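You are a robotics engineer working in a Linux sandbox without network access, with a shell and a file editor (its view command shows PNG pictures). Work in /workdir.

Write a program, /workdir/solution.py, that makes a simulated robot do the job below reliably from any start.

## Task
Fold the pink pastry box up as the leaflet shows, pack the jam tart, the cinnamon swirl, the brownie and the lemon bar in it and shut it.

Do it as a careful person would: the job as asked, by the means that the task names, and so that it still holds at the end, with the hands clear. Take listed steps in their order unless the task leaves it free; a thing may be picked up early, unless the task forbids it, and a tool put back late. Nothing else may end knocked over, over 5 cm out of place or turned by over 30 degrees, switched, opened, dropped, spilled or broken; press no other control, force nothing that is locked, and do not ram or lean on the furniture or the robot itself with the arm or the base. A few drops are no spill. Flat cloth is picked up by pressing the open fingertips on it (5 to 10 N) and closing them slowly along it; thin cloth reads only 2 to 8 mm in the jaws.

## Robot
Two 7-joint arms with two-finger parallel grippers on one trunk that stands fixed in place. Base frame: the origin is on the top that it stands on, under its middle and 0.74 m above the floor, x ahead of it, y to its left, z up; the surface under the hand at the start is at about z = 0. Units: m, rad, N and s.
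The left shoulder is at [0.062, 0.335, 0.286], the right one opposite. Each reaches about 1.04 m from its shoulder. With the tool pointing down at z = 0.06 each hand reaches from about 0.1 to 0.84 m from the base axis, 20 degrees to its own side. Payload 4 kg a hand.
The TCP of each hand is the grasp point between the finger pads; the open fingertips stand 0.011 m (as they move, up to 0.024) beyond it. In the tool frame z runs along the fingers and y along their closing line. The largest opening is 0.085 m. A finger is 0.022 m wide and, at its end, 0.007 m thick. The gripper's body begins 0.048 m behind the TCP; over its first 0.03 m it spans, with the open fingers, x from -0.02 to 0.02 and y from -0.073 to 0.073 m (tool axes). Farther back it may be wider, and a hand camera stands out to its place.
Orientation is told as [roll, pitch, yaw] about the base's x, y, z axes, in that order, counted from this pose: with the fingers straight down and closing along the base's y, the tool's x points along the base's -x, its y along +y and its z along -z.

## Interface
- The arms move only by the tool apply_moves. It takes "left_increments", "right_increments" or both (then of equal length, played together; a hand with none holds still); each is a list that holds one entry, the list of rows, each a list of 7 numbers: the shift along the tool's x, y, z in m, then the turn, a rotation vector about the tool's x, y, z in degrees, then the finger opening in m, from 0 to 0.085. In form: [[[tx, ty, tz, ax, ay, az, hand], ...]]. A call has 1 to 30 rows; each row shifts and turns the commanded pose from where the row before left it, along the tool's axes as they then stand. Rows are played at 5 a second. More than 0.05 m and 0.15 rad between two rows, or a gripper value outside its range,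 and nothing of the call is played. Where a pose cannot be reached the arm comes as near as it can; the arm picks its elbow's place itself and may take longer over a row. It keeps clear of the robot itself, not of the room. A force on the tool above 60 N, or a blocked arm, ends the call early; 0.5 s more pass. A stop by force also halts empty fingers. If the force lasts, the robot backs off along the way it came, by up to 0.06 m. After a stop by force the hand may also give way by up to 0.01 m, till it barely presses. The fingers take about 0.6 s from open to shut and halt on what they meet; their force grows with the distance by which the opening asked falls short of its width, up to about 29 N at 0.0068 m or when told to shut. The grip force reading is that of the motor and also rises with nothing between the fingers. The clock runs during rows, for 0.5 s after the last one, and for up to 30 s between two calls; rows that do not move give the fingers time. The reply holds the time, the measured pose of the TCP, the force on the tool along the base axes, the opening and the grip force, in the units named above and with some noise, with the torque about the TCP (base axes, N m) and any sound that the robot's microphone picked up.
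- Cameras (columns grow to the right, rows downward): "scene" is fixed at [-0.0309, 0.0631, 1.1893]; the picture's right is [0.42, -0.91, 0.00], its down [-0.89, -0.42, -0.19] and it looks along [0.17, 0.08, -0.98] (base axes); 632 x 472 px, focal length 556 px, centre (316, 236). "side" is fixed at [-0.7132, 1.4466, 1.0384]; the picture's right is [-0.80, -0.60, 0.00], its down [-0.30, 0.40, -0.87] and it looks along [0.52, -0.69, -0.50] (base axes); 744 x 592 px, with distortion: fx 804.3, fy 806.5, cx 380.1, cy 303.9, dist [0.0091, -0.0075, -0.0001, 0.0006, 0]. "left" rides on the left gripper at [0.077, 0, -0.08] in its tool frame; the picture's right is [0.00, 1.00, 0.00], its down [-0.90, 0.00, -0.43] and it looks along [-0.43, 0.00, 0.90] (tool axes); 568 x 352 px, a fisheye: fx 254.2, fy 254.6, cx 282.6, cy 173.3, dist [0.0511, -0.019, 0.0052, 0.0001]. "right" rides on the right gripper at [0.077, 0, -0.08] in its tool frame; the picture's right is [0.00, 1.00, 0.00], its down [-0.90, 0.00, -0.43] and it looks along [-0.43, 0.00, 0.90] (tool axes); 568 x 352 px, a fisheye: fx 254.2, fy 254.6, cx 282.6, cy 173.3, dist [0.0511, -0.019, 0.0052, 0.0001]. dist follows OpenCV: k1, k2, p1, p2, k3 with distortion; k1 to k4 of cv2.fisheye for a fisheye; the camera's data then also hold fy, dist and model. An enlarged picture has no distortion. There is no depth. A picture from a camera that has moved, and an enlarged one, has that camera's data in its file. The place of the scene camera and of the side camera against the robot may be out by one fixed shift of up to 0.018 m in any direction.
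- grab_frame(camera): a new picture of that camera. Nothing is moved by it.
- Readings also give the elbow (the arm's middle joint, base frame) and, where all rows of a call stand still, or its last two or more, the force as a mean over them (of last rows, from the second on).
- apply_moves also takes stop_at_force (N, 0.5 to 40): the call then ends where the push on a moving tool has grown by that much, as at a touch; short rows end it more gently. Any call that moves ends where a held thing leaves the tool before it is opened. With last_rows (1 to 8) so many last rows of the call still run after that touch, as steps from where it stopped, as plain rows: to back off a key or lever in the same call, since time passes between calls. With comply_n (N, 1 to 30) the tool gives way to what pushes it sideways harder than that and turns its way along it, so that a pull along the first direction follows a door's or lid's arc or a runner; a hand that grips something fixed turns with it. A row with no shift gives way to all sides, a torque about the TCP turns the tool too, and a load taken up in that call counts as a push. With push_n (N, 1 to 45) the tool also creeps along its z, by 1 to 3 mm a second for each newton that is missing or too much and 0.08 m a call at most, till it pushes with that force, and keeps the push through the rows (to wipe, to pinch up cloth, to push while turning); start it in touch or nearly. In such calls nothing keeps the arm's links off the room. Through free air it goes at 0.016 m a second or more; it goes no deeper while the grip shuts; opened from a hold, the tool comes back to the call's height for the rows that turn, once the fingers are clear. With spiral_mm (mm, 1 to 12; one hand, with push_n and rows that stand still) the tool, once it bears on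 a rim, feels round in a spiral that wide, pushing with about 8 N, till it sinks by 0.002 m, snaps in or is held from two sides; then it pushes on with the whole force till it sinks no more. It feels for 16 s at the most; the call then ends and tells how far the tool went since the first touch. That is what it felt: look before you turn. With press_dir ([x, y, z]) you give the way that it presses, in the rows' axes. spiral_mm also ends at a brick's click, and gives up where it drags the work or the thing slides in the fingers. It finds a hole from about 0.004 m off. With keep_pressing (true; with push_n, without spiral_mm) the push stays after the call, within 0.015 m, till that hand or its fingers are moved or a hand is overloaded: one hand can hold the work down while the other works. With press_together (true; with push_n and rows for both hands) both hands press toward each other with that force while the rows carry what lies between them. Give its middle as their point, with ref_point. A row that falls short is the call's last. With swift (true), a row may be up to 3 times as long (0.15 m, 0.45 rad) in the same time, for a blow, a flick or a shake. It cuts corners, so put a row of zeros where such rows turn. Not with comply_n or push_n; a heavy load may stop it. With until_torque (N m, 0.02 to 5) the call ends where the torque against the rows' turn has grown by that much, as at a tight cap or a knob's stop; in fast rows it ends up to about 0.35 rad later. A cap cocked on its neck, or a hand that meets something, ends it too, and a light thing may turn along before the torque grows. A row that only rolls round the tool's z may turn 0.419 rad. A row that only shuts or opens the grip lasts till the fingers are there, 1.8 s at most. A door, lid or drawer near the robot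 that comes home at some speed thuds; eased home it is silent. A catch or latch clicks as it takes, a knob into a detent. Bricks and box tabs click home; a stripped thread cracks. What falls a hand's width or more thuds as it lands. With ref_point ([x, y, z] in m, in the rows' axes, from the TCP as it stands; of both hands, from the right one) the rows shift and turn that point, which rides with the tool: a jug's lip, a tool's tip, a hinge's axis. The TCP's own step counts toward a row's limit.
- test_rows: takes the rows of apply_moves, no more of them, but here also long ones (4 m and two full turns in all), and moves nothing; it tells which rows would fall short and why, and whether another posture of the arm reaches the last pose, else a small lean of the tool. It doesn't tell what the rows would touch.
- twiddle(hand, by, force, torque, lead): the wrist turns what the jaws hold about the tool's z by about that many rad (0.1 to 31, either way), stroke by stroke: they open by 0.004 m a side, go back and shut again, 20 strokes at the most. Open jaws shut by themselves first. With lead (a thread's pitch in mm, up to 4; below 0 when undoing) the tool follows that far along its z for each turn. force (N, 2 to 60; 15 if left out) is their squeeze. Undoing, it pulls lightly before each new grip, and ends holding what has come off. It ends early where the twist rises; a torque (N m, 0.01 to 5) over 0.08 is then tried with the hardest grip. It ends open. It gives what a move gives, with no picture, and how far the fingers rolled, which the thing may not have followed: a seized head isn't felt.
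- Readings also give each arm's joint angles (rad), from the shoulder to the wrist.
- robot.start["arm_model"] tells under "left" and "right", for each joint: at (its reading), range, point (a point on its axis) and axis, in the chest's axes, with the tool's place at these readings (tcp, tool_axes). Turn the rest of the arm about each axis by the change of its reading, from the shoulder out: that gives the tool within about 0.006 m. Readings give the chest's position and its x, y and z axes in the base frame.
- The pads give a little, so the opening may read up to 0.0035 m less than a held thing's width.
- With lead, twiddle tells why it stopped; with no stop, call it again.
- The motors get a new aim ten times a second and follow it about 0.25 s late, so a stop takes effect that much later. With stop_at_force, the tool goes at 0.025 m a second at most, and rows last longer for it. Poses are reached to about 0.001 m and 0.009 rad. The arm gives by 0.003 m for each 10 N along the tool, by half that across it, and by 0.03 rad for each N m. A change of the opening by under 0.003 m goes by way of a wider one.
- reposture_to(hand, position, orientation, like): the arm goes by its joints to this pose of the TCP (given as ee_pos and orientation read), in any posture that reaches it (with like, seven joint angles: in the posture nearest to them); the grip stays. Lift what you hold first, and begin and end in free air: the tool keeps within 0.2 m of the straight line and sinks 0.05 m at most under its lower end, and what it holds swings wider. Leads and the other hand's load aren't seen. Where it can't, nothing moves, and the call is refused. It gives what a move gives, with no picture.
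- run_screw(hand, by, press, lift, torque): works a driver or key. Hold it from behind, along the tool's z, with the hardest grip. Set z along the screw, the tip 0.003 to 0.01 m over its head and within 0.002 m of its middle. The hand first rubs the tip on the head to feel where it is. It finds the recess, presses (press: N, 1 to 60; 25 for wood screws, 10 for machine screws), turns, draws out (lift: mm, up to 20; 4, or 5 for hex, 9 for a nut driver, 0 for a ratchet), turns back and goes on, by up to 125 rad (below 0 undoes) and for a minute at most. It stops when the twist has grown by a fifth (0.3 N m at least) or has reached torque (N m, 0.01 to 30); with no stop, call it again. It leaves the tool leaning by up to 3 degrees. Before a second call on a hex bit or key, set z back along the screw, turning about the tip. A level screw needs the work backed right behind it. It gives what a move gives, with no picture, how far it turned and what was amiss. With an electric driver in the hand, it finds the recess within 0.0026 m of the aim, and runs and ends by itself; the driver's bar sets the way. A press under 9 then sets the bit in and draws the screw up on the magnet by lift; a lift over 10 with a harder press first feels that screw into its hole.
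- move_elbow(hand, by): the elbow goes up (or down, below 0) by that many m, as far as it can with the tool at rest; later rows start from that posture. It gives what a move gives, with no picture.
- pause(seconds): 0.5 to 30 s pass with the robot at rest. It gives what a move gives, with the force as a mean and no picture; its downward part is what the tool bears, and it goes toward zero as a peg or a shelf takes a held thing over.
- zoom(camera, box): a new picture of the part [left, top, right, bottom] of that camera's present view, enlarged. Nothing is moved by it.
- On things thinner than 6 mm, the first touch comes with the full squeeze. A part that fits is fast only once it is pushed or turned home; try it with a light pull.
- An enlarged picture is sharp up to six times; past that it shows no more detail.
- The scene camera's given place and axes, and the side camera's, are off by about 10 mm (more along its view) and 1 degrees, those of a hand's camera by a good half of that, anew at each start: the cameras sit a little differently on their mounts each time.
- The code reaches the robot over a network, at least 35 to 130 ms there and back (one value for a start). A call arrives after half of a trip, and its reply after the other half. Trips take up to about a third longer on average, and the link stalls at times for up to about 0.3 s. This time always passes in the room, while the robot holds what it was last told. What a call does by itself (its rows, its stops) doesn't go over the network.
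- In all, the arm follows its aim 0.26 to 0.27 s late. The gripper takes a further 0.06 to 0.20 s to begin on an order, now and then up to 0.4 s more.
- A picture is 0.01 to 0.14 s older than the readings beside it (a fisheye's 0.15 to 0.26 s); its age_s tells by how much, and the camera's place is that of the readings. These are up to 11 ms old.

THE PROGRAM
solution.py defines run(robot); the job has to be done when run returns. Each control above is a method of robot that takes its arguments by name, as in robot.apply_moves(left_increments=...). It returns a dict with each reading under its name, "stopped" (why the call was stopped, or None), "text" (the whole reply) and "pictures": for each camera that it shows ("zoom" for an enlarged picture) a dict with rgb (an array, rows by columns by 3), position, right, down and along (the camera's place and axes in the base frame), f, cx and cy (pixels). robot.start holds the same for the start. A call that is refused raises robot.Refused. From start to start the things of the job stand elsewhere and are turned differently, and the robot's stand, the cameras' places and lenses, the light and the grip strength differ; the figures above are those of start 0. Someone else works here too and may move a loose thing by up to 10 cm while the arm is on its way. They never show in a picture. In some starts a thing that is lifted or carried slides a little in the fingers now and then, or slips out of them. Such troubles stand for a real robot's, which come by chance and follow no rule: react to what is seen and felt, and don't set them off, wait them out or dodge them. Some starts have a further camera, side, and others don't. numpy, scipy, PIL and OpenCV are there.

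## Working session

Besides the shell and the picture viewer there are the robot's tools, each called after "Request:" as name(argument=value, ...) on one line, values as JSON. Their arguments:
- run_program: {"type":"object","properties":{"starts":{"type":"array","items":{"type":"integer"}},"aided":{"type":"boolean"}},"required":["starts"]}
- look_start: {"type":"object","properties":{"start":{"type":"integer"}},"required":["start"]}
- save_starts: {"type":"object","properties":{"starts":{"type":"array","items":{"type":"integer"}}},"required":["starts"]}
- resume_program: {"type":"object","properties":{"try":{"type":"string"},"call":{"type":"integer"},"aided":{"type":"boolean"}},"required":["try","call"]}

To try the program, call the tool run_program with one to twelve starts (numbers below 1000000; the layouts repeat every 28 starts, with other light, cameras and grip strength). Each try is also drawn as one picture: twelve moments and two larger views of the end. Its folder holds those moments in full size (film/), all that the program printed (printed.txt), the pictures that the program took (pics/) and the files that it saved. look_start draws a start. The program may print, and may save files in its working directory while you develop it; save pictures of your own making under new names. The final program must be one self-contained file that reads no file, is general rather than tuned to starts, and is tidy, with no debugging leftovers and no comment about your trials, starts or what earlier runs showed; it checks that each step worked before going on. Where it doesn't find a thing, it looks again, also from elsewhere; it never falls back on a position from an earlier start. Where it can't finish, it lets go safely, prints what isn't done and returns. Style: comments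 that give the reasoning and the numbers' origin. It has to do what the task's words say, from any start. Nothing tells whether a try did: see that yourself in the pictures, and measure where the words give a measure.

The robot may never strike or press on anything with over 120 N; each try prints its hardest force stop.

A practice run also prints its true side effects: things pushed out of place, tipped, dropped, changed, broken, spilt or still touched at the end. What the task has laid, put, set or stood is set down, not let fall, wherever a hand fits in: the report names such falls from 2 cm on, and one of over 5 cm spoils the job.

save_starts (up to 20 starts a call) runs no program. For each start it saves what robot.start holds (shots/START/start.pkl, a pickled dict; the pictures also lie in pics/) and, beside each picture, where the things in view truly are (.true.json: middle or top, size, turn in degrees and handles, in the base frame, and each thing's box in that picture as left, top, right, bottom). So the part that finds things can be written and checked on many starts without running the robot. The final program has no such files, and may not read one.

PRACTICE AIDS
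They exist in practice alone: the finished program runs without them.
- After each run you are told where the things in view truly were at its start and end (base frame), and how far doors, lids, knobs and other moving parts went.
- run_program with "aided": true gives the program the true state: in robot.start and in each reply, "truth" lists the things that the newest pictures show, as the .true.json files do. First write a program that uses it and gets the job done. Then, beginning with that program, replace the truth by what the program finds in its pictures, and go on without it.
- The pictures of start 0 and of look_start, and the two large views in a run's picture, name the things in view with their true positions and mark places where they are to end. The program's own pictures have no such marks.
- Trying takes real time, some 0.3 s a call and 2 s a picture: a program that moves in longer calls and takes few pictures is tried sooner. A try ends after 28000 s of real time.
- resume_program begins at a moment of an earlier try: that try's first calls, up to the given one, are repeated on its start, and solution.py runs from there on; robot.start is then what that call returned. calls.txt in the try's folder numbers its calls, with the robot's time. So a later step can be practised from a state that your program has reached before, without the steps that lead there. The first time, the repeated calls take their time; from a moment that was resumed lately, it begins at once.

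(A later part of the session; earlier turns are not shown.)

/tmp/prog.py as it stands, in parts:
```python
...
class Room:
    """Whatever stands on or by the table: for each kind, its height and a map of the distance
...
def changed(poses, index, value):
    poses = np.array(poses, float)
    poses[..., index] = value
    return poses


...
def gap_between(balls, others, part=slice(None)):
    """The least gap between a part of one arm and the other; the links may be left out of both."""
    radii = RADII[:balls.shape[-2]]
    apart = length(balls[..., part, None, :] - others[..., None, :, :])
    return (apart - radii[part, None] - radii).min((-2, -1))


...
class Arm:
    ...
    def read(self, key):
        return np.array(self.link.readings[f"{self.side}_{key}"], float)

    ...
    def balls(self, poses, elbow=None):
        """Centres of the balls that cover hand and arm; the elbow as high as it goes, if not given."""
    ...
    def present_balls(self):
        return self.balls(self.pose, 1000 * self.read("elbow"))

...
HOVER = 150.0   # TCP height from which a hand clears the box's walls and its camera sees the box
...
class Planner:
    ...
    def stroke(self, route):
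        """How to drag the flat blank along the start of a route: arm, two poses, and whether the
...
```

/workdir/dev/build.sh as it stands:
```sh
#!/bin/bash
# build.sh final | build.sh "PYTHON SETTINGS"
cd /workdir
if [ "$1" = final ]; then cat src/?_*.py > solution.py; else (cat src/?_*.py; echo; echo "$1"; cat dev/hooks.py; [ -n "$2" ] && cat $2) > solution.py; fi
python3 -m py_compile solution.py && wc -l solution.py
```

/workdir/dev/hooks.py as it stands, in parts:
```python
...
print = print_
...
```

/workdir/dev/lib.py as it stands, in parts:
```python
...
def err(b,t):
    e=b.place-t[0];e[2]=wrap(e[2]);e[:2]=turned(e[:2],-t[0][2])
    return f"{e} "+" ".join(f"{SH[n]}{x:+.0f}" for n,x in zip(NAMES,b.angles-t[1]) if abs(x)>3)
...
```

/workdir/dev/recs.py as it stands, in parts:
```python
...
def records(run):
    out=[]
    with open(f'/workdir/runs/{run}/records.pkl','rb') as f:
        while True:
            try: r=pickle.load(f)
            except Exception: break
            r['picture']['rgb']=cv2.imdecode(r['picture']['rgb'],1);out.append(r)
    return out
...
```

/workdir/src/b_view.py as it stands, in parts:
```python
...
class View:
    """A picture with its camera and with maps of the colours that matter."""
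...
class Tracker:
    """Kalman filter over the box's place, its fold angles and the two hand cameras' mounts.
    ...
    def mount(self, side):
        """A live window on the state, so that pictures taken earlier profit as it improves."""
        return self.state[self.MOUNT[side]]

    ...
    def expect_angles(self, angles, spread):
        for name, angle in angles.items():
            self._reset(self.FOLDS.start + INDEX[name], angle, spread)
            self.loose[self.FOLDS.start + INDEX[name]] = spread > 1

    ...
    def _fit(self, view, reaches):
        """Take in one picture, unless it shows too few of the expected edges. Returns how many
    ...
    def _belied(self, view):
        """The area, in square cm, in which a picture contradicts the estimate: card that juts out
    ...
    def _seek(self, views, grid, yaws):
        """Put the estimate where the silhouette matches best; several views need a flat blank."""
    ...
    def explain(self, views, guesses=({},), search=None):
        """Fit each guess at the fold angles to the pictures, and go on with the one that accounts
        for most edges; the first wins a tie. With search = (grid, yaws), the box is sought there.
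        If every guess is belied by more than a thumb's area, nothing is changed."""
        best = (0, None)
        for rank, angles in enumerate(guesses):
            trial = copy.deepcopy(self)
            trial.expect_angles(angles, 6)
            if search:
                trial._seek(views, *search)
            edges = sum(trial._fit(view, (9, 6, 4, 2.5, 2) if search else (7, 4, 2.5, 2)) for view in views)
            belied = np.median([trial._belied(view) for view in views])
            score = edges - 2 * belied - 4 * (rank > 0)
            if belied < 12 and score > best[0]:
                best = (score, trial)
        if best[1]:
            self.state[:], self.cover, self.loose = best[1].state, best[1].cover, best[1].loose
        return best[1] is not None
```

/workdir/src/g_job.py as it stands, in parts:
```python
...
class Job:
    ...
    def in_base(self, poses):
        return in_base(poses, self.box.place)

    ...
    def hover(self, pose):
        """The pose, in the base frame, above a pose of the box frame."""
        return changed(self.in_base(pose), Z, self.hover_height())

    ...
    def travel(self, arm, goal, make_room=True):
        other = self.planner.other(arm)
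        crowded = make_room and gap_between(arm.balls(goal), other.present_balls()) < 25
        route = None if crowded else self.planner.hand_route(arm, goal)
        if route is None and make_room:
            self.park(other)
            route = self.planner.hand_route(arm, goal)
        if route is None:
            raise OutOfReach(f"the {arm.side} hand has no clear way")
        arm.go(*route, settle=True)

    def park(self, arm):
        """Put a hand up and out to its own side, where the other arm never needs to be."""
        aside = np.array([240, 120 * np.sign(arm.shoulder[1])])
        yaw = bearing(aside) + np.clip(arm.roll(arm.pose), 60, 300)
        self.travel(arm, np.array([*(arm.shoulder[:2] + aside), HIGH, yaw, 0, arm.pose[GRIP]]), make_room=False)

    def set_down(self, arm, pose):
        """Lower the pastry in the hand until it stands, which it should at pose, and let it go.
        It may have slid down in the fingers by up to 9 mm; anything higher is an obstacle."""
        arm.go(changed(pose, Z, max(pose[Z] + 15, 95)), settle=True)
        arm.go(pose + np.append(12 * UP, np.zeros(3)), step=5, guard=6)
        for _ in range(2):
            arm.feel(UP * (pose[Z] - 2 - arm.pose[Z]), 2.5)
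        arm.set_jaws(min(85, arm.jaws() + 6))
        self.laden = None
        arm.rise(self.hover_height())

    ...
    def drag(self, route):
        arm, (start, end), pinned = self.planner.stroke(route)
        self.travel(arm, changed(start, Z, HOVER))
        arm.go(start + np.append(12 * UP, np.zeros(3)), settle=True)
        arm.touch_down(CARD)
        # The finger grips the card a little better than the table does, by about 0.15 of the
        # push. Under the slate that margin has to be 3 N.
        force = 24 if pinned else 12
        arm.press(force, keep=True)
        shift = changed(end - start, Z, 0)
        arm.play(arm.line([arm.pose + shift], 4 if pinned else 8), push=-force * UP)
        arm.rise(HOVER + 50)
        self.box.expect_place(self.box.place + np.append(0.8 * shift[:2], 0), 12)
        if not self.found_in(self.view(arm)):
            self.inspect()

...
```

```bash
cd /workdir && python3 - <<'EOF'
p='src/b_view.py'
s=open(p).read()
a=s.index("        best = (0, None)\n        for rank, angles in enumerate(guesses):")
s=s[:a]+'''        before = best = copy.deepcopy(self)
        top_score = 0
        for rank, angles in enumerate(guesses):
            self._become(before)
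            self.expect_angles(angles, 6)
            if search:
                self._seek(views, *search)
            edges = sum(self._fit(view, (9, 6, 4, 2.5, 2) if search else (7, 4, 2.5, 2)) for view in views)
            belied = np.median([self._belied(view) for view in views])
            score = edges - 2 * belied - 4 * (rank > 0)
            if belied < 12 and score > top_score:
                top_score, best = score, copy.deepcopy(self)
        self._become(best)
        return best is not before

    def _become(self, other):
        self.state[:], self.cover, self.loose = other.state, other.cover.copy(), other.loose.copy()
'''
open(p,'w').write(s)

p='src/g_job.py'
s=open(p).read()
s=s.replace('''        arm, (start, end), pinned = self.planner.stroke(route)
        self.travel(arm, changed(start, Z, HOVER))
''','''        arm, (start, end), pinned = self.planner.stroke(route)
        self.clear_way(arm, np.linspace(start, end, 5))
        self.travel(arm, changed(start, Z, HOVER))
''')
s=s.replace('''        other = self.planner.other(arm)
        if gap_between(arm.balls(in_base(grip, places)), other.present_balls()).min() < 40:
            self.park(other)
        self.travel(arm, self.hover(grip))
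''','''        self.clear_way(arm, in_base(grip, places))
        self.travel(arm, self.hover(grip))
''')
s=s.replace('''    def set_down(self, arm, pose):''','''    def clear_way(self, arm, poses):
        """Park the other hand if it is near the poses that this one is about to go through."""
        other = self.planner.other(arm)
        if gap_between(arm.balls(poses), other.present_balls()).min() < 40:
            self.park(other)

    def set_down(self, arm, pose):''')
open(p,'w').write(s)
EOF
cat > /tmp/t1.py <<'EOF'
exec(open('/workdir/dev/lib.py').read())
for run in ['036_start0','036_start2','036_start4','036_start7']:
    rs=records(run)[:6]
    b=Tracker()
    views=[View(r['picture'],r['side'],b.mount(r['side'])) for r in rs]
    t=time.time()
    ok=b.explain(views,search=(Room.GRID,np.arange(-180,180,4)))
    print(run,ok,err(b,rs[-1]['truth']),[round(b._belied(v)) for v in views],time.time()-t)
EOF
python3 /tmp/t1.py; dev/build.sh "TRIES=3"
```

```text
036_start0 True [-0.8  2.4 -0.4]  [0, 0, 0, 0, 0, 0] 6.004180192947388
036_start2 True [1.  0.6 0.3]  [0, 0, 0, 0, 0, 0] 5.672735929489136
036_start4 True [0.2 0.3 0.1]  [0, 0, 0, 0, 0, 0] 7.023540258407593
036_start7 True [0.8 0.9 0.2]  [0, 0, 0, 0, 0, 0] 7.1737871170043945
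2049 solution.py
```

Request:
run_program(starts=[4,7,13,2,19,8], aided=true)

```text
start 4: the program ran to its end; ended at 943 s after 458 calls; force stops 0; side effects: none; picture: runs/045_start4/film.png
truly, at the start (base frame, m): pink pastry box middle [0.197, 0.054, 0.001], turned -91.0 degrees; jam tart middle [0.215, -0.234, 0.017], turned -68.0 degrees; pink pastry box inside top [0.198, 0.054, 0.002], turned -91.0 degrees; cinnamon swirl middle [0.25, -0.31, 0.017], turned -28.0 degrees; brownie middle [0.302, -0.2, 0.017], turned -60.0 degrees; lemon bar middle [0.336, -0.276, 0.017], turned -148.0 degrees; pink pastry box right lid wing middle [0.384, -0.047, 0.001], turned to 0.0 degrees (shut 90.0, open 0.0); pink pastry box right back ear middle [0.289, -0.055, 0.001], turned to 0.0 degrees (shut 90.0, open 0.0); pink pastry box lid middle [0.382, 0.051, 0.001], turned to 0.0 degrees (shut 90.0, open 0.0); pink pastry box back wall middle [0.291, 0.053, 0.001], turned to -0.0 degrees (shut 90.0, open 0.0); pink pastry box lid flap middle [0.468, 0.05, 0.001], turned to 0.0 degrees (shut 90.0, open 0.0); pink pastry box right side middle [0.196, -0.054, 0.001], turned to -0.0 degrees (shut 90.0, open 0.0); pink pastry box left lid wing middle [0.386, 0.15, 0.001], turned to 0.0 degrees (shut 90.0, open 0.0); serving slate middle [0.275, -0.254, 0.004], turned -68.0 degrees; pink pastry box left back ear middle [0.292, 0.16, 0.001], turned to 0.0 degrees (shut 90.0, open 0.0); pink pastry box right front ear middle [0.102, -0.053, 0.001], turned to -0.0 degrees (shut 90.0, open 0.0)
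truly, at the end (base frame, m): pink pastry box middle [0.224, 0.005, 0.001], turned -61.0 degrees; jam tart middle [0.215, -0.234, 0.017], turned -68.0 degrees; pink pastry box inside top [0.225, 0.005, 0.002], turned -61.0 degrees; cinnamon swirl middle [0.25, -0.31, 0.017], turned -28.0 degrees; brownie middle [0.302, -0.2, 0.017], turned -60.0 degrees; lemon bar middle [0.336, -0.276, 0.017], turned -148.0 degrees; pink pastry box left lid wing middle [0.343, 0.157, 0.055], turned to 90.8 degrees (shut 90.0, open 0.0); pink pastry box lid middle [0.382, 0.091, 0.035], turned to 0.1 degrees (shut 90.0, open 0.0); pink pastry box right lid wing middle [0.417, 0.022, 0.055], turned to 90.2 degrees (shut 90.0, open 0.0); pink pastry box lid flap middle [0.448, 0.127, 0.071], turned to 36.5 degrees (shut 90.0, open 0.0); pink pastry box left back ear middle [0.259, 0.084, 0.028], turned to 81.9 degrees (shut 90.0, open 0.0); pink pastry box right back ear middle [0.309, -0.009, 0.028], turned to 84.0 degrees (shut 90.0, open 0.0); pink pastry box back wall middle [0.306, 0.049, 0.009], turned to 16.6 degrees (shut 90.0, open 0.0); pink pastry box left side middle [0.185, 0.076, 0.028], turned to 89.2 degrees (shut 90.0, open 0.0); pink pastry box right side middle [0.263, -0.067, 0.028], turned to 89.2 degrees (shut 90.0, open 0.0); pink pastry box wall top middle [0.167, -0.026, 0.055], turned to 88.7 degrees (shut 90.0, open 0.0)
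truly, parts that move: pink pastry box right lid wing turns from 90 (shut) to 0 (open) degrees: 0 at the start, 0 to 152.9 on the way, 90.2 at the end; pink pastry box right back ear turns from 90 (shut) to 0 (open) degrees: 0 at the start, -10.3 to 143.1 on the way, 84 at the end; pink pastry box lid turns from 90 (shut) to 0 (open) degrees: 0 at the start, -0.2 to 11.2 on the way, 0.1 at the end; pink pastry box back wall turns from 90 (shut) to 0 (open) degrees: -0 at the start, -0.2 to 79 on the way, 16.6 at the end; pink pastry box lid flap turns from 90 (shut) to 0 (open) degrees: 0 at the start, -2 to 87.2 on the way, 36.5 at the end; pink pastry box right side turns from 90 (shut) to 0 (open) degrees: -0 at the start, -0 to 142.8 on the way, 89.2 at the end; pink pastry box left lid wing turns from 90 (shut) to 0 (open) degrees: 0 at the start, 0 to 153.1 on the way, 90.8 at the end; pink pastry box left back ear turns from 90 (shut) to 0 (open) degrees: 0 at the start, -12.2 to 140.1 on the way, 81.9 at the end

start 7: the program ran to its end; ended at 101 s after 60 calls; force stops 0; side effects: none; picture: runs/045_start7/film.png
truly, at the start (base frame, m): pink pastry box middle [0.222, 0.17, 0.001], turned -122.0 degrees; jam tart middle [0.288, -0.164, 0.017], turned -105.0 degrees; pink pastry box inside top [0.223, 0.17, 0.002], turned -122.0 degrees; cinnamon swirl middle [0.27, -0.246, 0.017], turned -65.0 degrees; brownie middle [0.378, -0.19, 0.017], turned -97.0 degrees; lemon bar middle [0.359, -0.271, 0.017], turned 175.0 degrees; pink pastry box left lid wing middle [0.433, 0.154, 0.001], turned to 0.0 degrees (shut 90.0, open 0.0); pink pastry box lid flap middle [0.452, 0.027, 0.001], turned to 0.0 degrees (shut 90.0, open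 0.0); pink pastry box lid middle [0.378, 0.073, 0.001], turned to 0.0 degrees (shut 90.0, open 0.0); pink pastry box left back ear middle [0.358, 0.212, 0.001], turned to 0.0 degrees (shut 90.0, open 0.0); pink pastry box back wall middle [0.302, 0.12, 0.001], turned to -0.0 degrees (shut 90.0, open 0.0); pink pastry box right lid wing middle [0.33, -0.012, 0.001], turned to 0.0 degrees (shut 90.0, open 0.0); pink pastry box right back ear middle [0.244, 0.029, 0.001], turned to 0.0 degrees (shut 90.0, open 0.0); pink pastry box left side middle [0.279, 0.262, 0.001], turned to -0.0 degrees (shut 90.0, open 0.0); serving slate middle [0.323, -0.217, 0.004], turned -105.0 degrees; pink pastry box right side middle [0.165, 0.078, 0.001], turned to -0.0 degrees (shut 90.0, open 0.0)
truly, at the end (base frame, m): pink pastry box middle [0.222, 0.17, 0.001], turned -122.0 degrees; jam tart middle [0.288, -0.164, 0.017], turned -105.0 degrees; pink pastry box inside top [0.223, 0.17, 0.002], turned -122.0 degrees; cinnamon swirl middle [0.27, -0.246, 0.017], turned -65.0 degrees; brownie middle [0.378, -0.19, 0.017], turned -97.0 degrees; lemon bar middle [0.359, -0.271, 0.017], turned 175.0 degrees; pink pastry box left side middle [0.279, 0.262, 0.001], turned to 0.1 degrees (shut 90.0, open 0.0); pink pastry box left back ear middle [0.358, 0.212, 0.001], turned to 0.1 degrees (shut 90.0, open 0.0); pink pastry box back wall middle [0.302, 0.12, 0.001], turned to 0.1 degrees (shut 90.0, open 0.0); pink pastry box left front ear middle [0.199, 0.311, 0.001], turned to -0.0 degrees (shut 90.0, open 0.0); pink pastry box front wall middle [0.142, 0.22, 0.001], turned to 0.0 degrees (shut 90.0, open 0.0); pink pastry box wall top middle [0.117, 0.235, 0.001], turned to -0.0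 degrees (shut 90.0, open 0.0); pink pastry box right side middle [0.165, 0.078, 0.001], turned to -0.0 degrees (shut 90.0, open 0.0); pink pastry box inner wall middle [0.092, 0.251, 0.001], turned to -0.0 degrees (shut 90.0, open 0.0); pink pastry box left lid wing middle [0.433, 0.154, 0.001], turned to 0.0 degrees (shut 90.0, open 0.0); pink pastry box lid middle [0.378, 0.073, 0.001], turned to -0.1 degrees (shut 90.0, open 0.0)
truly, parts that move: pink pastry box left lid wing turns from 90 (shut) to 0 (open) degrees: 0 at the start, 0 to 0 on the way, 0 at the end; pink pastry box lid flap turns from 90 (shut) to 0 (open) degrees: 0 at the start, 0 to 0 on the way, 0 at the end; pink pastry box lid turns from 90 (shut) to 0 (open) degrees: 0 at the start, -0.1 to 0 on the way, -0.1 at the end; pink pastry box left back ear turns from 90 (shut) to 0 (open) degrees: 0 at the start, 0 to 0.1 on the way, 0.1 at the end; pink pastry box back wall turns from 90 (shut) to 0 (open) degrees: -0 at the start, -0 to 0.1 on the way, 0.1 at the end; pink pastry box right lid wing turns from 90 (shut) to 0 (open) degrees: 0 at the start, 0 to 0 on the way, 0 at the end; pink pastry box right back ear turns from 90 (shut) to 0 (open) degrees: 0 at the start, 0 to 0 on the way, 0 at the end; pink pastry box left side turns from 90 (shut) to 0 (open) degrees: -0 at the start, -0 to 0.1 on the way, 0.1 at the end

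start 13: the program ran to its end; ended at 457 s after 218 calls; force stops 0; side effects: none; picture: runs/045_start13/film.png
truly, at the start (base frame, m): pink pastry box middle [0.289, 0.04, 0.001], turned -66.0 degrees; jam tart middle [0.324, -0.26, 0.017], turned 139.0 degrees; pink pastry box inside top [0.29, 0.041, 0.002], turned -66.0 degrees; cinnamon swirl middle [0.258, -0.208, 0.017], turned 179.0 degrees; brownie middle [0.261, -0.33, 0.017], turned 147.0 degrees; lemon bar middle [0.197, -0.277, 0.017], turned 59.0 degrees; pink pastry box right back ear middle [0.418, -0.02, 0.001], turned to 0.0 degrees (shut 90.0, open 0.0); pink pastry box right side middle [0.333, -0.059, 0.001], turned to -0.0 degrees (shut 90.0, open 0.0); pink pastry box back wall middle [0.375, 0.078, 0.001], turned to -0.0 degrees (shut 90.0, open 0.0); pink pastry box right lid wing middle [0.5, 0.027, 0.001], turned to 0.0 degrees (shut 90.0, open 0.0); pink pastry box lid middle [0.458, 0.115, 0.001], turned to 0.0 degrees (shut 90.0, open 0.0); pink pastry box right front ear middle [0.247, -0.097, 0.001], turned to -0.0 degrees (shut 90.0, open 0.0); pink pastry box front wall middle [0.203, 0.002, 0.001], turned to -0.0 degrees (shut 90.0, open 0.0); pink pastry box left back ear middle [0.33, 0.176, 0.001], turned to 0.0 degrees (shut 90.0, open 0.0); pink pastry box left side middle [0.245, 0.139, 0.001], turned to -0.0 degrees (shut 90.0, open 0.0); pink pastry box wall top middle [0.176, -0.01, 0.001], turned to -0.0 degrees (shut 90.0, open 0.0)
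truly, at the end (base frame, m): pink pastry box middle [0.378, -0.019, 0.001], turned -135.0 degrees; jam tart middle [0.324, -0.26, 0.017], turned 139.0 degrees; pink pastry box inside top [0.379, -0.02, 0.002], turned -135.0 degrees; cinnamon swirl middle [0.258, -0.208, 0.017], turned 179.0 degrees; brownie middle [0.261, -0.33, 0.017], turned 147.0 degrees; lemon bar middle [0.197, -0.277, 0.017], turned 59.0 degrees; pink pastry box inner wall middle [0.298, 0.061, 0.068], turned to 8.3 degrees (shut 90.0, open 0.0); pink pastry box right back ear middle [0.38, -0.148, 0.027], turned to -8.7 degrees (shut 90.0, open 0.0); pink pastry box left back ear middle [0.507, -0.023, 0.027], turned to -5.5 degrees (shut 90.0, open 0.0); pink pastry box right side middle [0.317, -0.079, 0.028], turned to 80.1 degrees (shut 90.0, open 0.0); pink pastry box back wall middle [0.444, -0.086, 0.001], turned to 0.1 degrees (shut 90.0, open 0.0); pink pastry box left side middle [0.439, 0.042, 0.028], turned to 79.4 degrees (shut 90.0, open 0.0); pink pastry box right front ear middle [0.29, -0.011, 0.032], turned to 84.0 degrees (shut 90.0, open 0.0); pink pastry box left front ear middle [0.371, 0.07, 0.033], turned to 83.5 degrees (shut 90.0, open 0.0); pink pastry box wall top middle [0.302, 0.057, 0.04], turned to 29.5 degrees (shut 90.0, open 0.0); pink pastry box front wall middle [0.316, 0.043, 0.019], turned to 42.2 degrees (shut 90.0, open 0.0)
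truly, parts that move: pink pastry box right back ear turns from 90 (shut) to 0 (open) degrees: 0 at the start, -22.1 to 0 on the way, -8.7 at the end; pink pastry box right side turns from 90 (shut) to 0 (open) degrees: -0 at the start, -0 to 147.1 on the way, 80.1 at the end; pink pastry box back wall turns from 90 (shut) to 0 (open) degrees: -0 at the start, -0.1 to 0.2 on the way, 0.1 at the end; pink pastry box right lid wing turns from 90 (shut) to 0 (open) degrees: 0 at the start, 0 to 0.2 on the way, 0.2 at the end; pink pastry box lid turns from 90 (shut) to 0 (open) degrees: 0 at the start, -0.2 to 0 on the way, -0.1 at the end; pink pastry box right front ear turns from 90 (shut) to 0 (open) degrees: -0 at the start, -22.2 to 142.7 on the way, 84 at the end; pink pastry box front wall turns from 90 (shut) to 0 (open) degrees: -0 at the start, -0.1 to 76.8 on the way, 42.2 at the end; pink pastry box left back ear turns from 90 (shut) to 0 (open) degrees: 0 at the start, -17.6 to 0.1 on the way, -5.5 at the end

start 2: the program ran to its end; ended at 561 s after 277 calls; force stops 0; side effects: none; picture: runs/045_start2/film.png
truly, at the start (base frame, m): pink pastry box middle [0.302, -0.317, 0.001], turned -97.0 degrees; jam tart middle [0.162, -0.609, 0.017], turned -85.0 degrees; pink pastry box inside top [0.303, -0.317, 0.002], turned -97.0 degrees; cinnamon swirl middle [0.174, -0.692, 0.017], turned -45.0 degrees; brownie middle [0.256, -0.602, 0.017], turned -77.0 degrees; lemon bar middle [0.266, -0.684, 0.017], turned -165.0 degrees; pastry box leaflet middle [0.472, 0.173, 0.133], turned -88.0 degrees; pink pastry box left side middle [0.314, -0.21, 0.001], turned to -0.0 degrees (shut 90.0, open 0.0); pink pastry box left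 back ear middle [0.407, -0.221, 0.001], turned to 0.0 degrees (shut 90.0, open 0.0); pink pastry box left front ear middle [0.221, -0.199, 0.001], turned to -0.0 degrees (shut 90.0, open 0.0); pink pastry box left lid wing middle [0.5, -0.242, 0.001], turned to 0.0 degrees (shut 90.0, open 0.0); serving slate middle [0.214, -0.646, 0.004], turned -85.0 degrees; pink pastry box back wall middle [0.395, -0.328, 0.001], turned to -0.0 degrees (shut 90.0, open 0.0); pink pastry box front wall middle [0.208, -0.306, 0.001], turned to -0.0 degrees (shut 90.0, open 0.0); pink pastry box lid middle [0.485, -0.339, 0.001], turned to 0.0 degrees (shut 90.0, open 0.0); pink pastry box wall top middle [0.179, -0.303, 0.001], turned to -0.0 degrees (shut 90.0, open 0.0)
truly, at the end (base frame, m): pink pastry box middle [0.305, -0.12, 0.001], turned -137.0 degrees; jam tart middle [0.162, -0.609, 0.017], turned -85.0 degrees; pink pastry box inside top [0.306, -0.121, 0.002], turned -137.0 degrees; cinnamon swirl middle [0.174, -0.692, 0.017], turned -45.0 degrees; brownie middle [0.256, -0.602, 0.017], turned -77.0 degrees; lemon bar middle [0.266, -0.684, 0.017], turned -165.0 degrees; pink pastry box right back ear middle [0.309, -0.245, 0.028], turned to -0.5 degrees (shut 90.0, open 0.0); pink pastry box left back ear middle [0.43, -0.13, 0.028], turned to -0.6 degrees (shut 90.0, open 0.0); pink pastry box inner wall middle [0.252, -0.063, 0.059], turned to 73.8 degrees (shut 90.0, open 0.0); pink pastry box right side middle [0.245, -0.177, 0.028], turned to 85.8 degrees (shut 90.0, open 0.0); pink pastry box back wall middle [0.37, -0.188, 0.001], turned to 0.2 degrees (shut 90.0, open 0.0); pink pastry box left side middle [0.366, -0.063, 0.028], turned to 85.8 degrees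 (shut 90.0, open 0.0); pink pastry box wall top middle [0.236, -0.046, 0.045], turned to 30.5 degrees (shut 90.0, open 0.0); pink pastry box right front ear middle [0.22, -0.108, 0.03], turned to 84.6 degrees (shut 90.0, open 0.0); pink pastry box left front ear middle [0.298, -0.034, 0.03], turned to 84.5 degrees (shut 90.0, open 0.0); pink pastry box front wall middle [0.248, -0.058, 0.022], turned to 50.9 degrees (shut 90.0, open 0.0)
truly, parts that move: pink pastry box left side turns from 90 (shut) to 0 (open) degrees: -0 at the start, -0 to 144.5 on the way, 85.8 at the end; pink pastry box left back ear turns from 90 (shut) to 0 (open) degrees: 0 at the start, -13.7 to 0.1 on the way, -0.6 at the end; pink pastry box left front ear turns from 90 (shut) to 0 (open) degrees: -0 at the start, -13.7 to 142.9 on the way, 84.5 at the end; pink pastry box left lid wing turns from 90 (shut) to 0 (open) degrees: 0 at the start, 0 to 0.2 on the way, 0.2 at the end; pink pastry box back wall turns from 90 (shut) to 0 (open) degrees: -0 at the start, -0.1 to 1.2 on the way, 0.2 at the end; pink pastry box front wall turns from 90 (shut) to 0 (open) degrees: -0 at the start, -0 to 93 on the way, 50.9 at the end; pink pastry box lid turns from 90 (shut) to 0 (open) degrees: 0 at the start, -0.3 to 0 on the way, -0.2 at the end; pink pastry box wall top turns from 90 (shut) to 0 (open) degrees: -0 at the start, -0 to 55.3 on the way, 30.5 at the end

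start 19: the program ran to its end; ended at 180 s after 86 calls; force stops 0; side effects: none; picture: runs/045_start19/film.png
truly, at the start (base frame, m): pink pastry box middle [0.284, 0.004, 0.001], turned -78.0 degrees; jam tart middle [0.28, -0.214, 0.017], turned -75.0 degrees; pink pastry box inside top [0.285, 0.004, 0.002], turned -78.0 degrees; cinnamon swirl middle [0.305, -0.294, 0.017], turned -35.0 degrees; brownie middle [0.371, -0.192, 0.017], turned -67.0 degrees; lemon bar middle [0.394, -0.272, 0.017], turned -155.0 degrees; pink pastry box right lid wing middle [0.488, -0.053, 0.001], turned to 0.0 degrees (shut 90.0, open 0.0); pink pastry box lid flap middle [0.549, 0.06, 0.001], turned to 0.0 degrees (shut 90.0, open 0.0); pink pastry box lid middle [0.464, 0.042, 0.001], turned to 0.0 degrees (shut 90.0, open 0.0); pink pastry box right back ear middle [0.397, -0.082, 0.001], turned to 0.0 degrees (shut 90.0, open 0.0); pink pastry box back wall middle [0.376, 0.024, 0.001], turned to -0.0 degrees (shut 90.0, open 0.0); pink pastry box left lid wing middle [0.447, 0.139, 0.001], turned to 0.0 degrees (shut 90.0, open 0.0); pink pastry box left back ear middle [0.353, 0.129, 0.001], turned to 0.0 degrees (shut 90.0, open 0.0); pink pastry box right side middle [0.306, -0.102, 0.001], turned to -0.0 degrees (shut 90.0, open 0.0); serving slate middle [0.337, -0.242, 0.004], turned -75.0 degrees; pink pastry box left side middle [0.261, 0.11, 0.001], turned to -0.0 degrees (shut 90.0, open 0.0)
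truly, at the end (base frame, m): pink pastry box middle [0.325, 0.061, 0.001], turned -78.0 degrees; jam tart middle [0.28, -0.214, 0.017], turned -75.0 degrees; pink pastry box inside top [0.326, 0.061, 0.002], turned -78.0 degrees; brownie middle [0.371, -0.192, 0.017], turned -67.0 degrees; lemon bar middle [0.394, -0.272, 0.017], turned -155.0 degrees; pink pastry box right side middle [0.346, -0.043, 0.012], turned to 24.3 degrees (shut 90.0, open 0.0); pink pastry box left side middle [0.302, 0.167, 0.001], turned to 0.3 degrees (shut 90.0, open 0.0); pink pastry box right back ear middle [0.438, -0.023, 0.012], turned to 0.2 degrees (shut 90.0, open 0.0); pink pastry box right front ear middle [0.254, -0.061, 0.012], turned to 0.2 degrees (shut 90.0, open 0.0); pink pastry box back wall middle [0.417, 0.08, 0.001], turned to 0.1 degrees (shut 90.0, open 0.0); pink pastry box front wall middle [0.232, 0.042, 0.001], turned to 0.1 degrees (shut 90.0, open 0.0); pink pastry box left back ear middle [0.394, 0.186, 0.001], turned to 0.3 degrees (shut 90.0, open 0.0); pink pastry box left front ear middle [0.211, 0.147, 0.001], turned to 0.3 degrees (shut 90.0, open 0.0); pink pastry box wall top middle [0.204, 0.036, 0.001], turned to -0.0 degrees (shut 90.0, open 0.0); pink pastry box inner wall middle [0.175, 0.03, 0.001], turned to -0.1 degrees (shut 90.0, open 0.0); pink pastry box lid middle [0.505, 0.099, 0.001], turned to -0.1 degrees (shut 90.0, open 0.0)
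truly, parts that move: pink pastry box right lid wing turns from 90 (shut) to 0 (open) degrees: 0 at the start, 0 to 0.1 on the way, 0.1 at the end; pink pastry box lid flap turns from 90 (shut) to 0 (open) degrees: 0 at the start, 0 to 0 on the way, 0 at the end; pink pastry box lid turns from 90 (shut) to 0 (open) degrees: 0 at the start, -0.1 to 0 on the way, -0.1 at the end; pink pastry box right back ear turns from 90 (shut) to 0 (open) degrees: 0 at the start, 0 to 0.2 on the way, 0.2 at the end; pink pastry box back wall turns from 90 (shut) to 0 (open) degrees: -0 at the start, -0 to 0.1 on the way, 0.1 at the end; pink pastry box left lid wing turns from 90 (shut) to 0 (open) degrees: 0 at the start, 0 to 0.1 on the way, 0.1 at the end; pink pastry box left back ear turns from 90 (shut) to 0 (open) degrees: 0 at the start, 0 to 0.3 on the way, 0.3 at the end; pink pastry box right side turns from 90 (shut) to 0 (open) degrees: -0 at the start, -0 to 56.2 on the way, 24.3 at the end

start 8: the program ran to its end; ended at 1165 s after 555 calls; force stops 0; side effects: none; picture: runs/045_start8/film.png
truly, at the start (base frame, m): pink pastry box middle [0.385, 0.121, 0.001], turned -154.0 degrees; jam tart middle [0.235, -0.275, 0.017], turned 27.0 degrees; pink pastry box inside top [0.385, 0.12, 0.002], turned -154.0 degrees; cinnamon swirl middle [0.309, -0.234, 0.017], turned 67.0 degrees; brownie middle [0.195, -0.19, 0.017], turned 35.0 degrees; lemon bar middle [0.268, -0.151, 0.017], turned -53.0 degrees; pink pastry box back wall middle [0.426, 0.036, 0.001], turned to -0.0 degrees (shut 90.0, open 0.0); pink pastry box left back ear middle [0.522, 0.084, 0.001], turned to 0.0 degrees (shut 90.0, open 0.0); pink pastry box lid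 middle [0.465, -0.045, 0.001], turned to 0.0 degrees (shut 90.0, open 0.0); pink pastry box left side middle [0.482, 0.168, 0.001], turned to -0.0 degrees (shut 90.0, open 0.0); pink pastry box left lid wing middle [0.555, -0.006, 0.001], turned to 0.0 degrees (shut 90.0, open 0.0); pink pastry box right back ear middle [0.328, -0.01, 0.001], turned to 0.0 degrees (shut 90.0, open 0.0); pink pastry box right side middle [0.287, 0.075, 0.001], turned to -0.0 degrees (shut 90.0, open 0.0); pink pastry box right lid wing middle [0.378, -0.091, 0.001], turned to 0.0 degrees (shut 90.0, open 0.0); pink pastry box front wall middle [0.344, 0.206, 0.001], turned to -0.0 degrees (shut 90.0, open 0.0); pink pastry box lid flap middle [0.502, -0.123, 0.001], turned to 0.0 degrees (shut 90.0, open 0.0)
truly, at the end (base frame, m): pink pastry box middle [0.398, 0.145, 0.001], turned -174.0 degrees; jam tart middle [0.235, -0.276, 0.017], turned 27.0 degrees; pink pastry box inside top [0.398, 0.144, 0.002], turned -174.0 degrees; cinnamon swirl middle [0.308, -0.235, 0.017], turned 67.0 degrees; brownie middle [0.441, 0.16, 0.011], turned 170.0 degrees; lemon bar middle [0.268, -0.153, 0.017], turned -53.0 degrees; pink pastry box right lid wing middle [0.337, -0.039, 0.053], turned to 89.4 degrees (shut 90.0, open 0.0); pink pastry box lid flap middle [0.421, -0.098, 0.072], turned to 66.6 degrees (shut 90.0, open 0.0); serving slate middle [0.251, -0.215, 0.004], turned 27.0 degrees; pink pastry box lid middle [0.415, -0.034, 0.033], turned to -0.3 degrees (shut 90.0, open 0.0); pink pastry box left lid wing middle [0.492, -0.024, 0.053], turned to 89.0 degrees (shut 90.0, open 0.0); pink pastry box right back ear middle [0.352, 0.072, 0.028], turned to 82.2 degrees (shut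 90.0, open 0.0); pink pastry box back wall middle [0.407, 0.053, 0.008], turned to 15.8 degrees (shut 90.0, open 0.0); pink pastry box right side middle [0.317, 0.138, 0.028], turned to 89.1 degrees (shut 90.0, open 0.0); pink pastry box left back ear middle [0.457, 0.082, 0.028], turned to 82.2 degrees (shut 90.0, open 0.0); pink pastry box wall top middle [0.391, 0.21, 0.055], turned to 88.2 degrees (shut 90.0, open 0.0)
truly, parts that move: pink pastry box back wall turns from 90 (shut) to 0 (open) degrees: -0 at the start, -0.5 to 82.8 on the way, 15.8 at the end; pink pastry box left back ear turns from 90 (shut) to 0 (open) degrees: 0 at the start, -10.6 to 140.8 on the way, 82.2 at the end; pink pastry box lid turns from 90 (shut) to 0 (open) degrees: 0 at the start, -0.7 to 10.8 on the way, -0.3 at the end; pink pastry box left side turns from 90 (shut) to 0 (open) degrees: -0 at the start, -0 to 143 on the way, 89.6 at the end; pink pastry box left lid wing turns from 90 (shut) to 0 (open) degrees: 0 at the start, 0 to 151.3 on the way, 89 at the end; pink pastry box right back ear turns from 90 (shut) to 0 (open) degrees: 0 at the start, -11.7 to 140.2 on the way, 82.2 at the end; pink pastry box right side turns from 90 (shut) to 0 (open) degrees: -0 at the start, -0 to 143.5 on the way, 89.1 at the end; pink pastry box right lid wing turns from 90 (shut) to 0 (open) degrees: 0 at the start, 0 to 151.3 on the way, 89.4 at the end
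```

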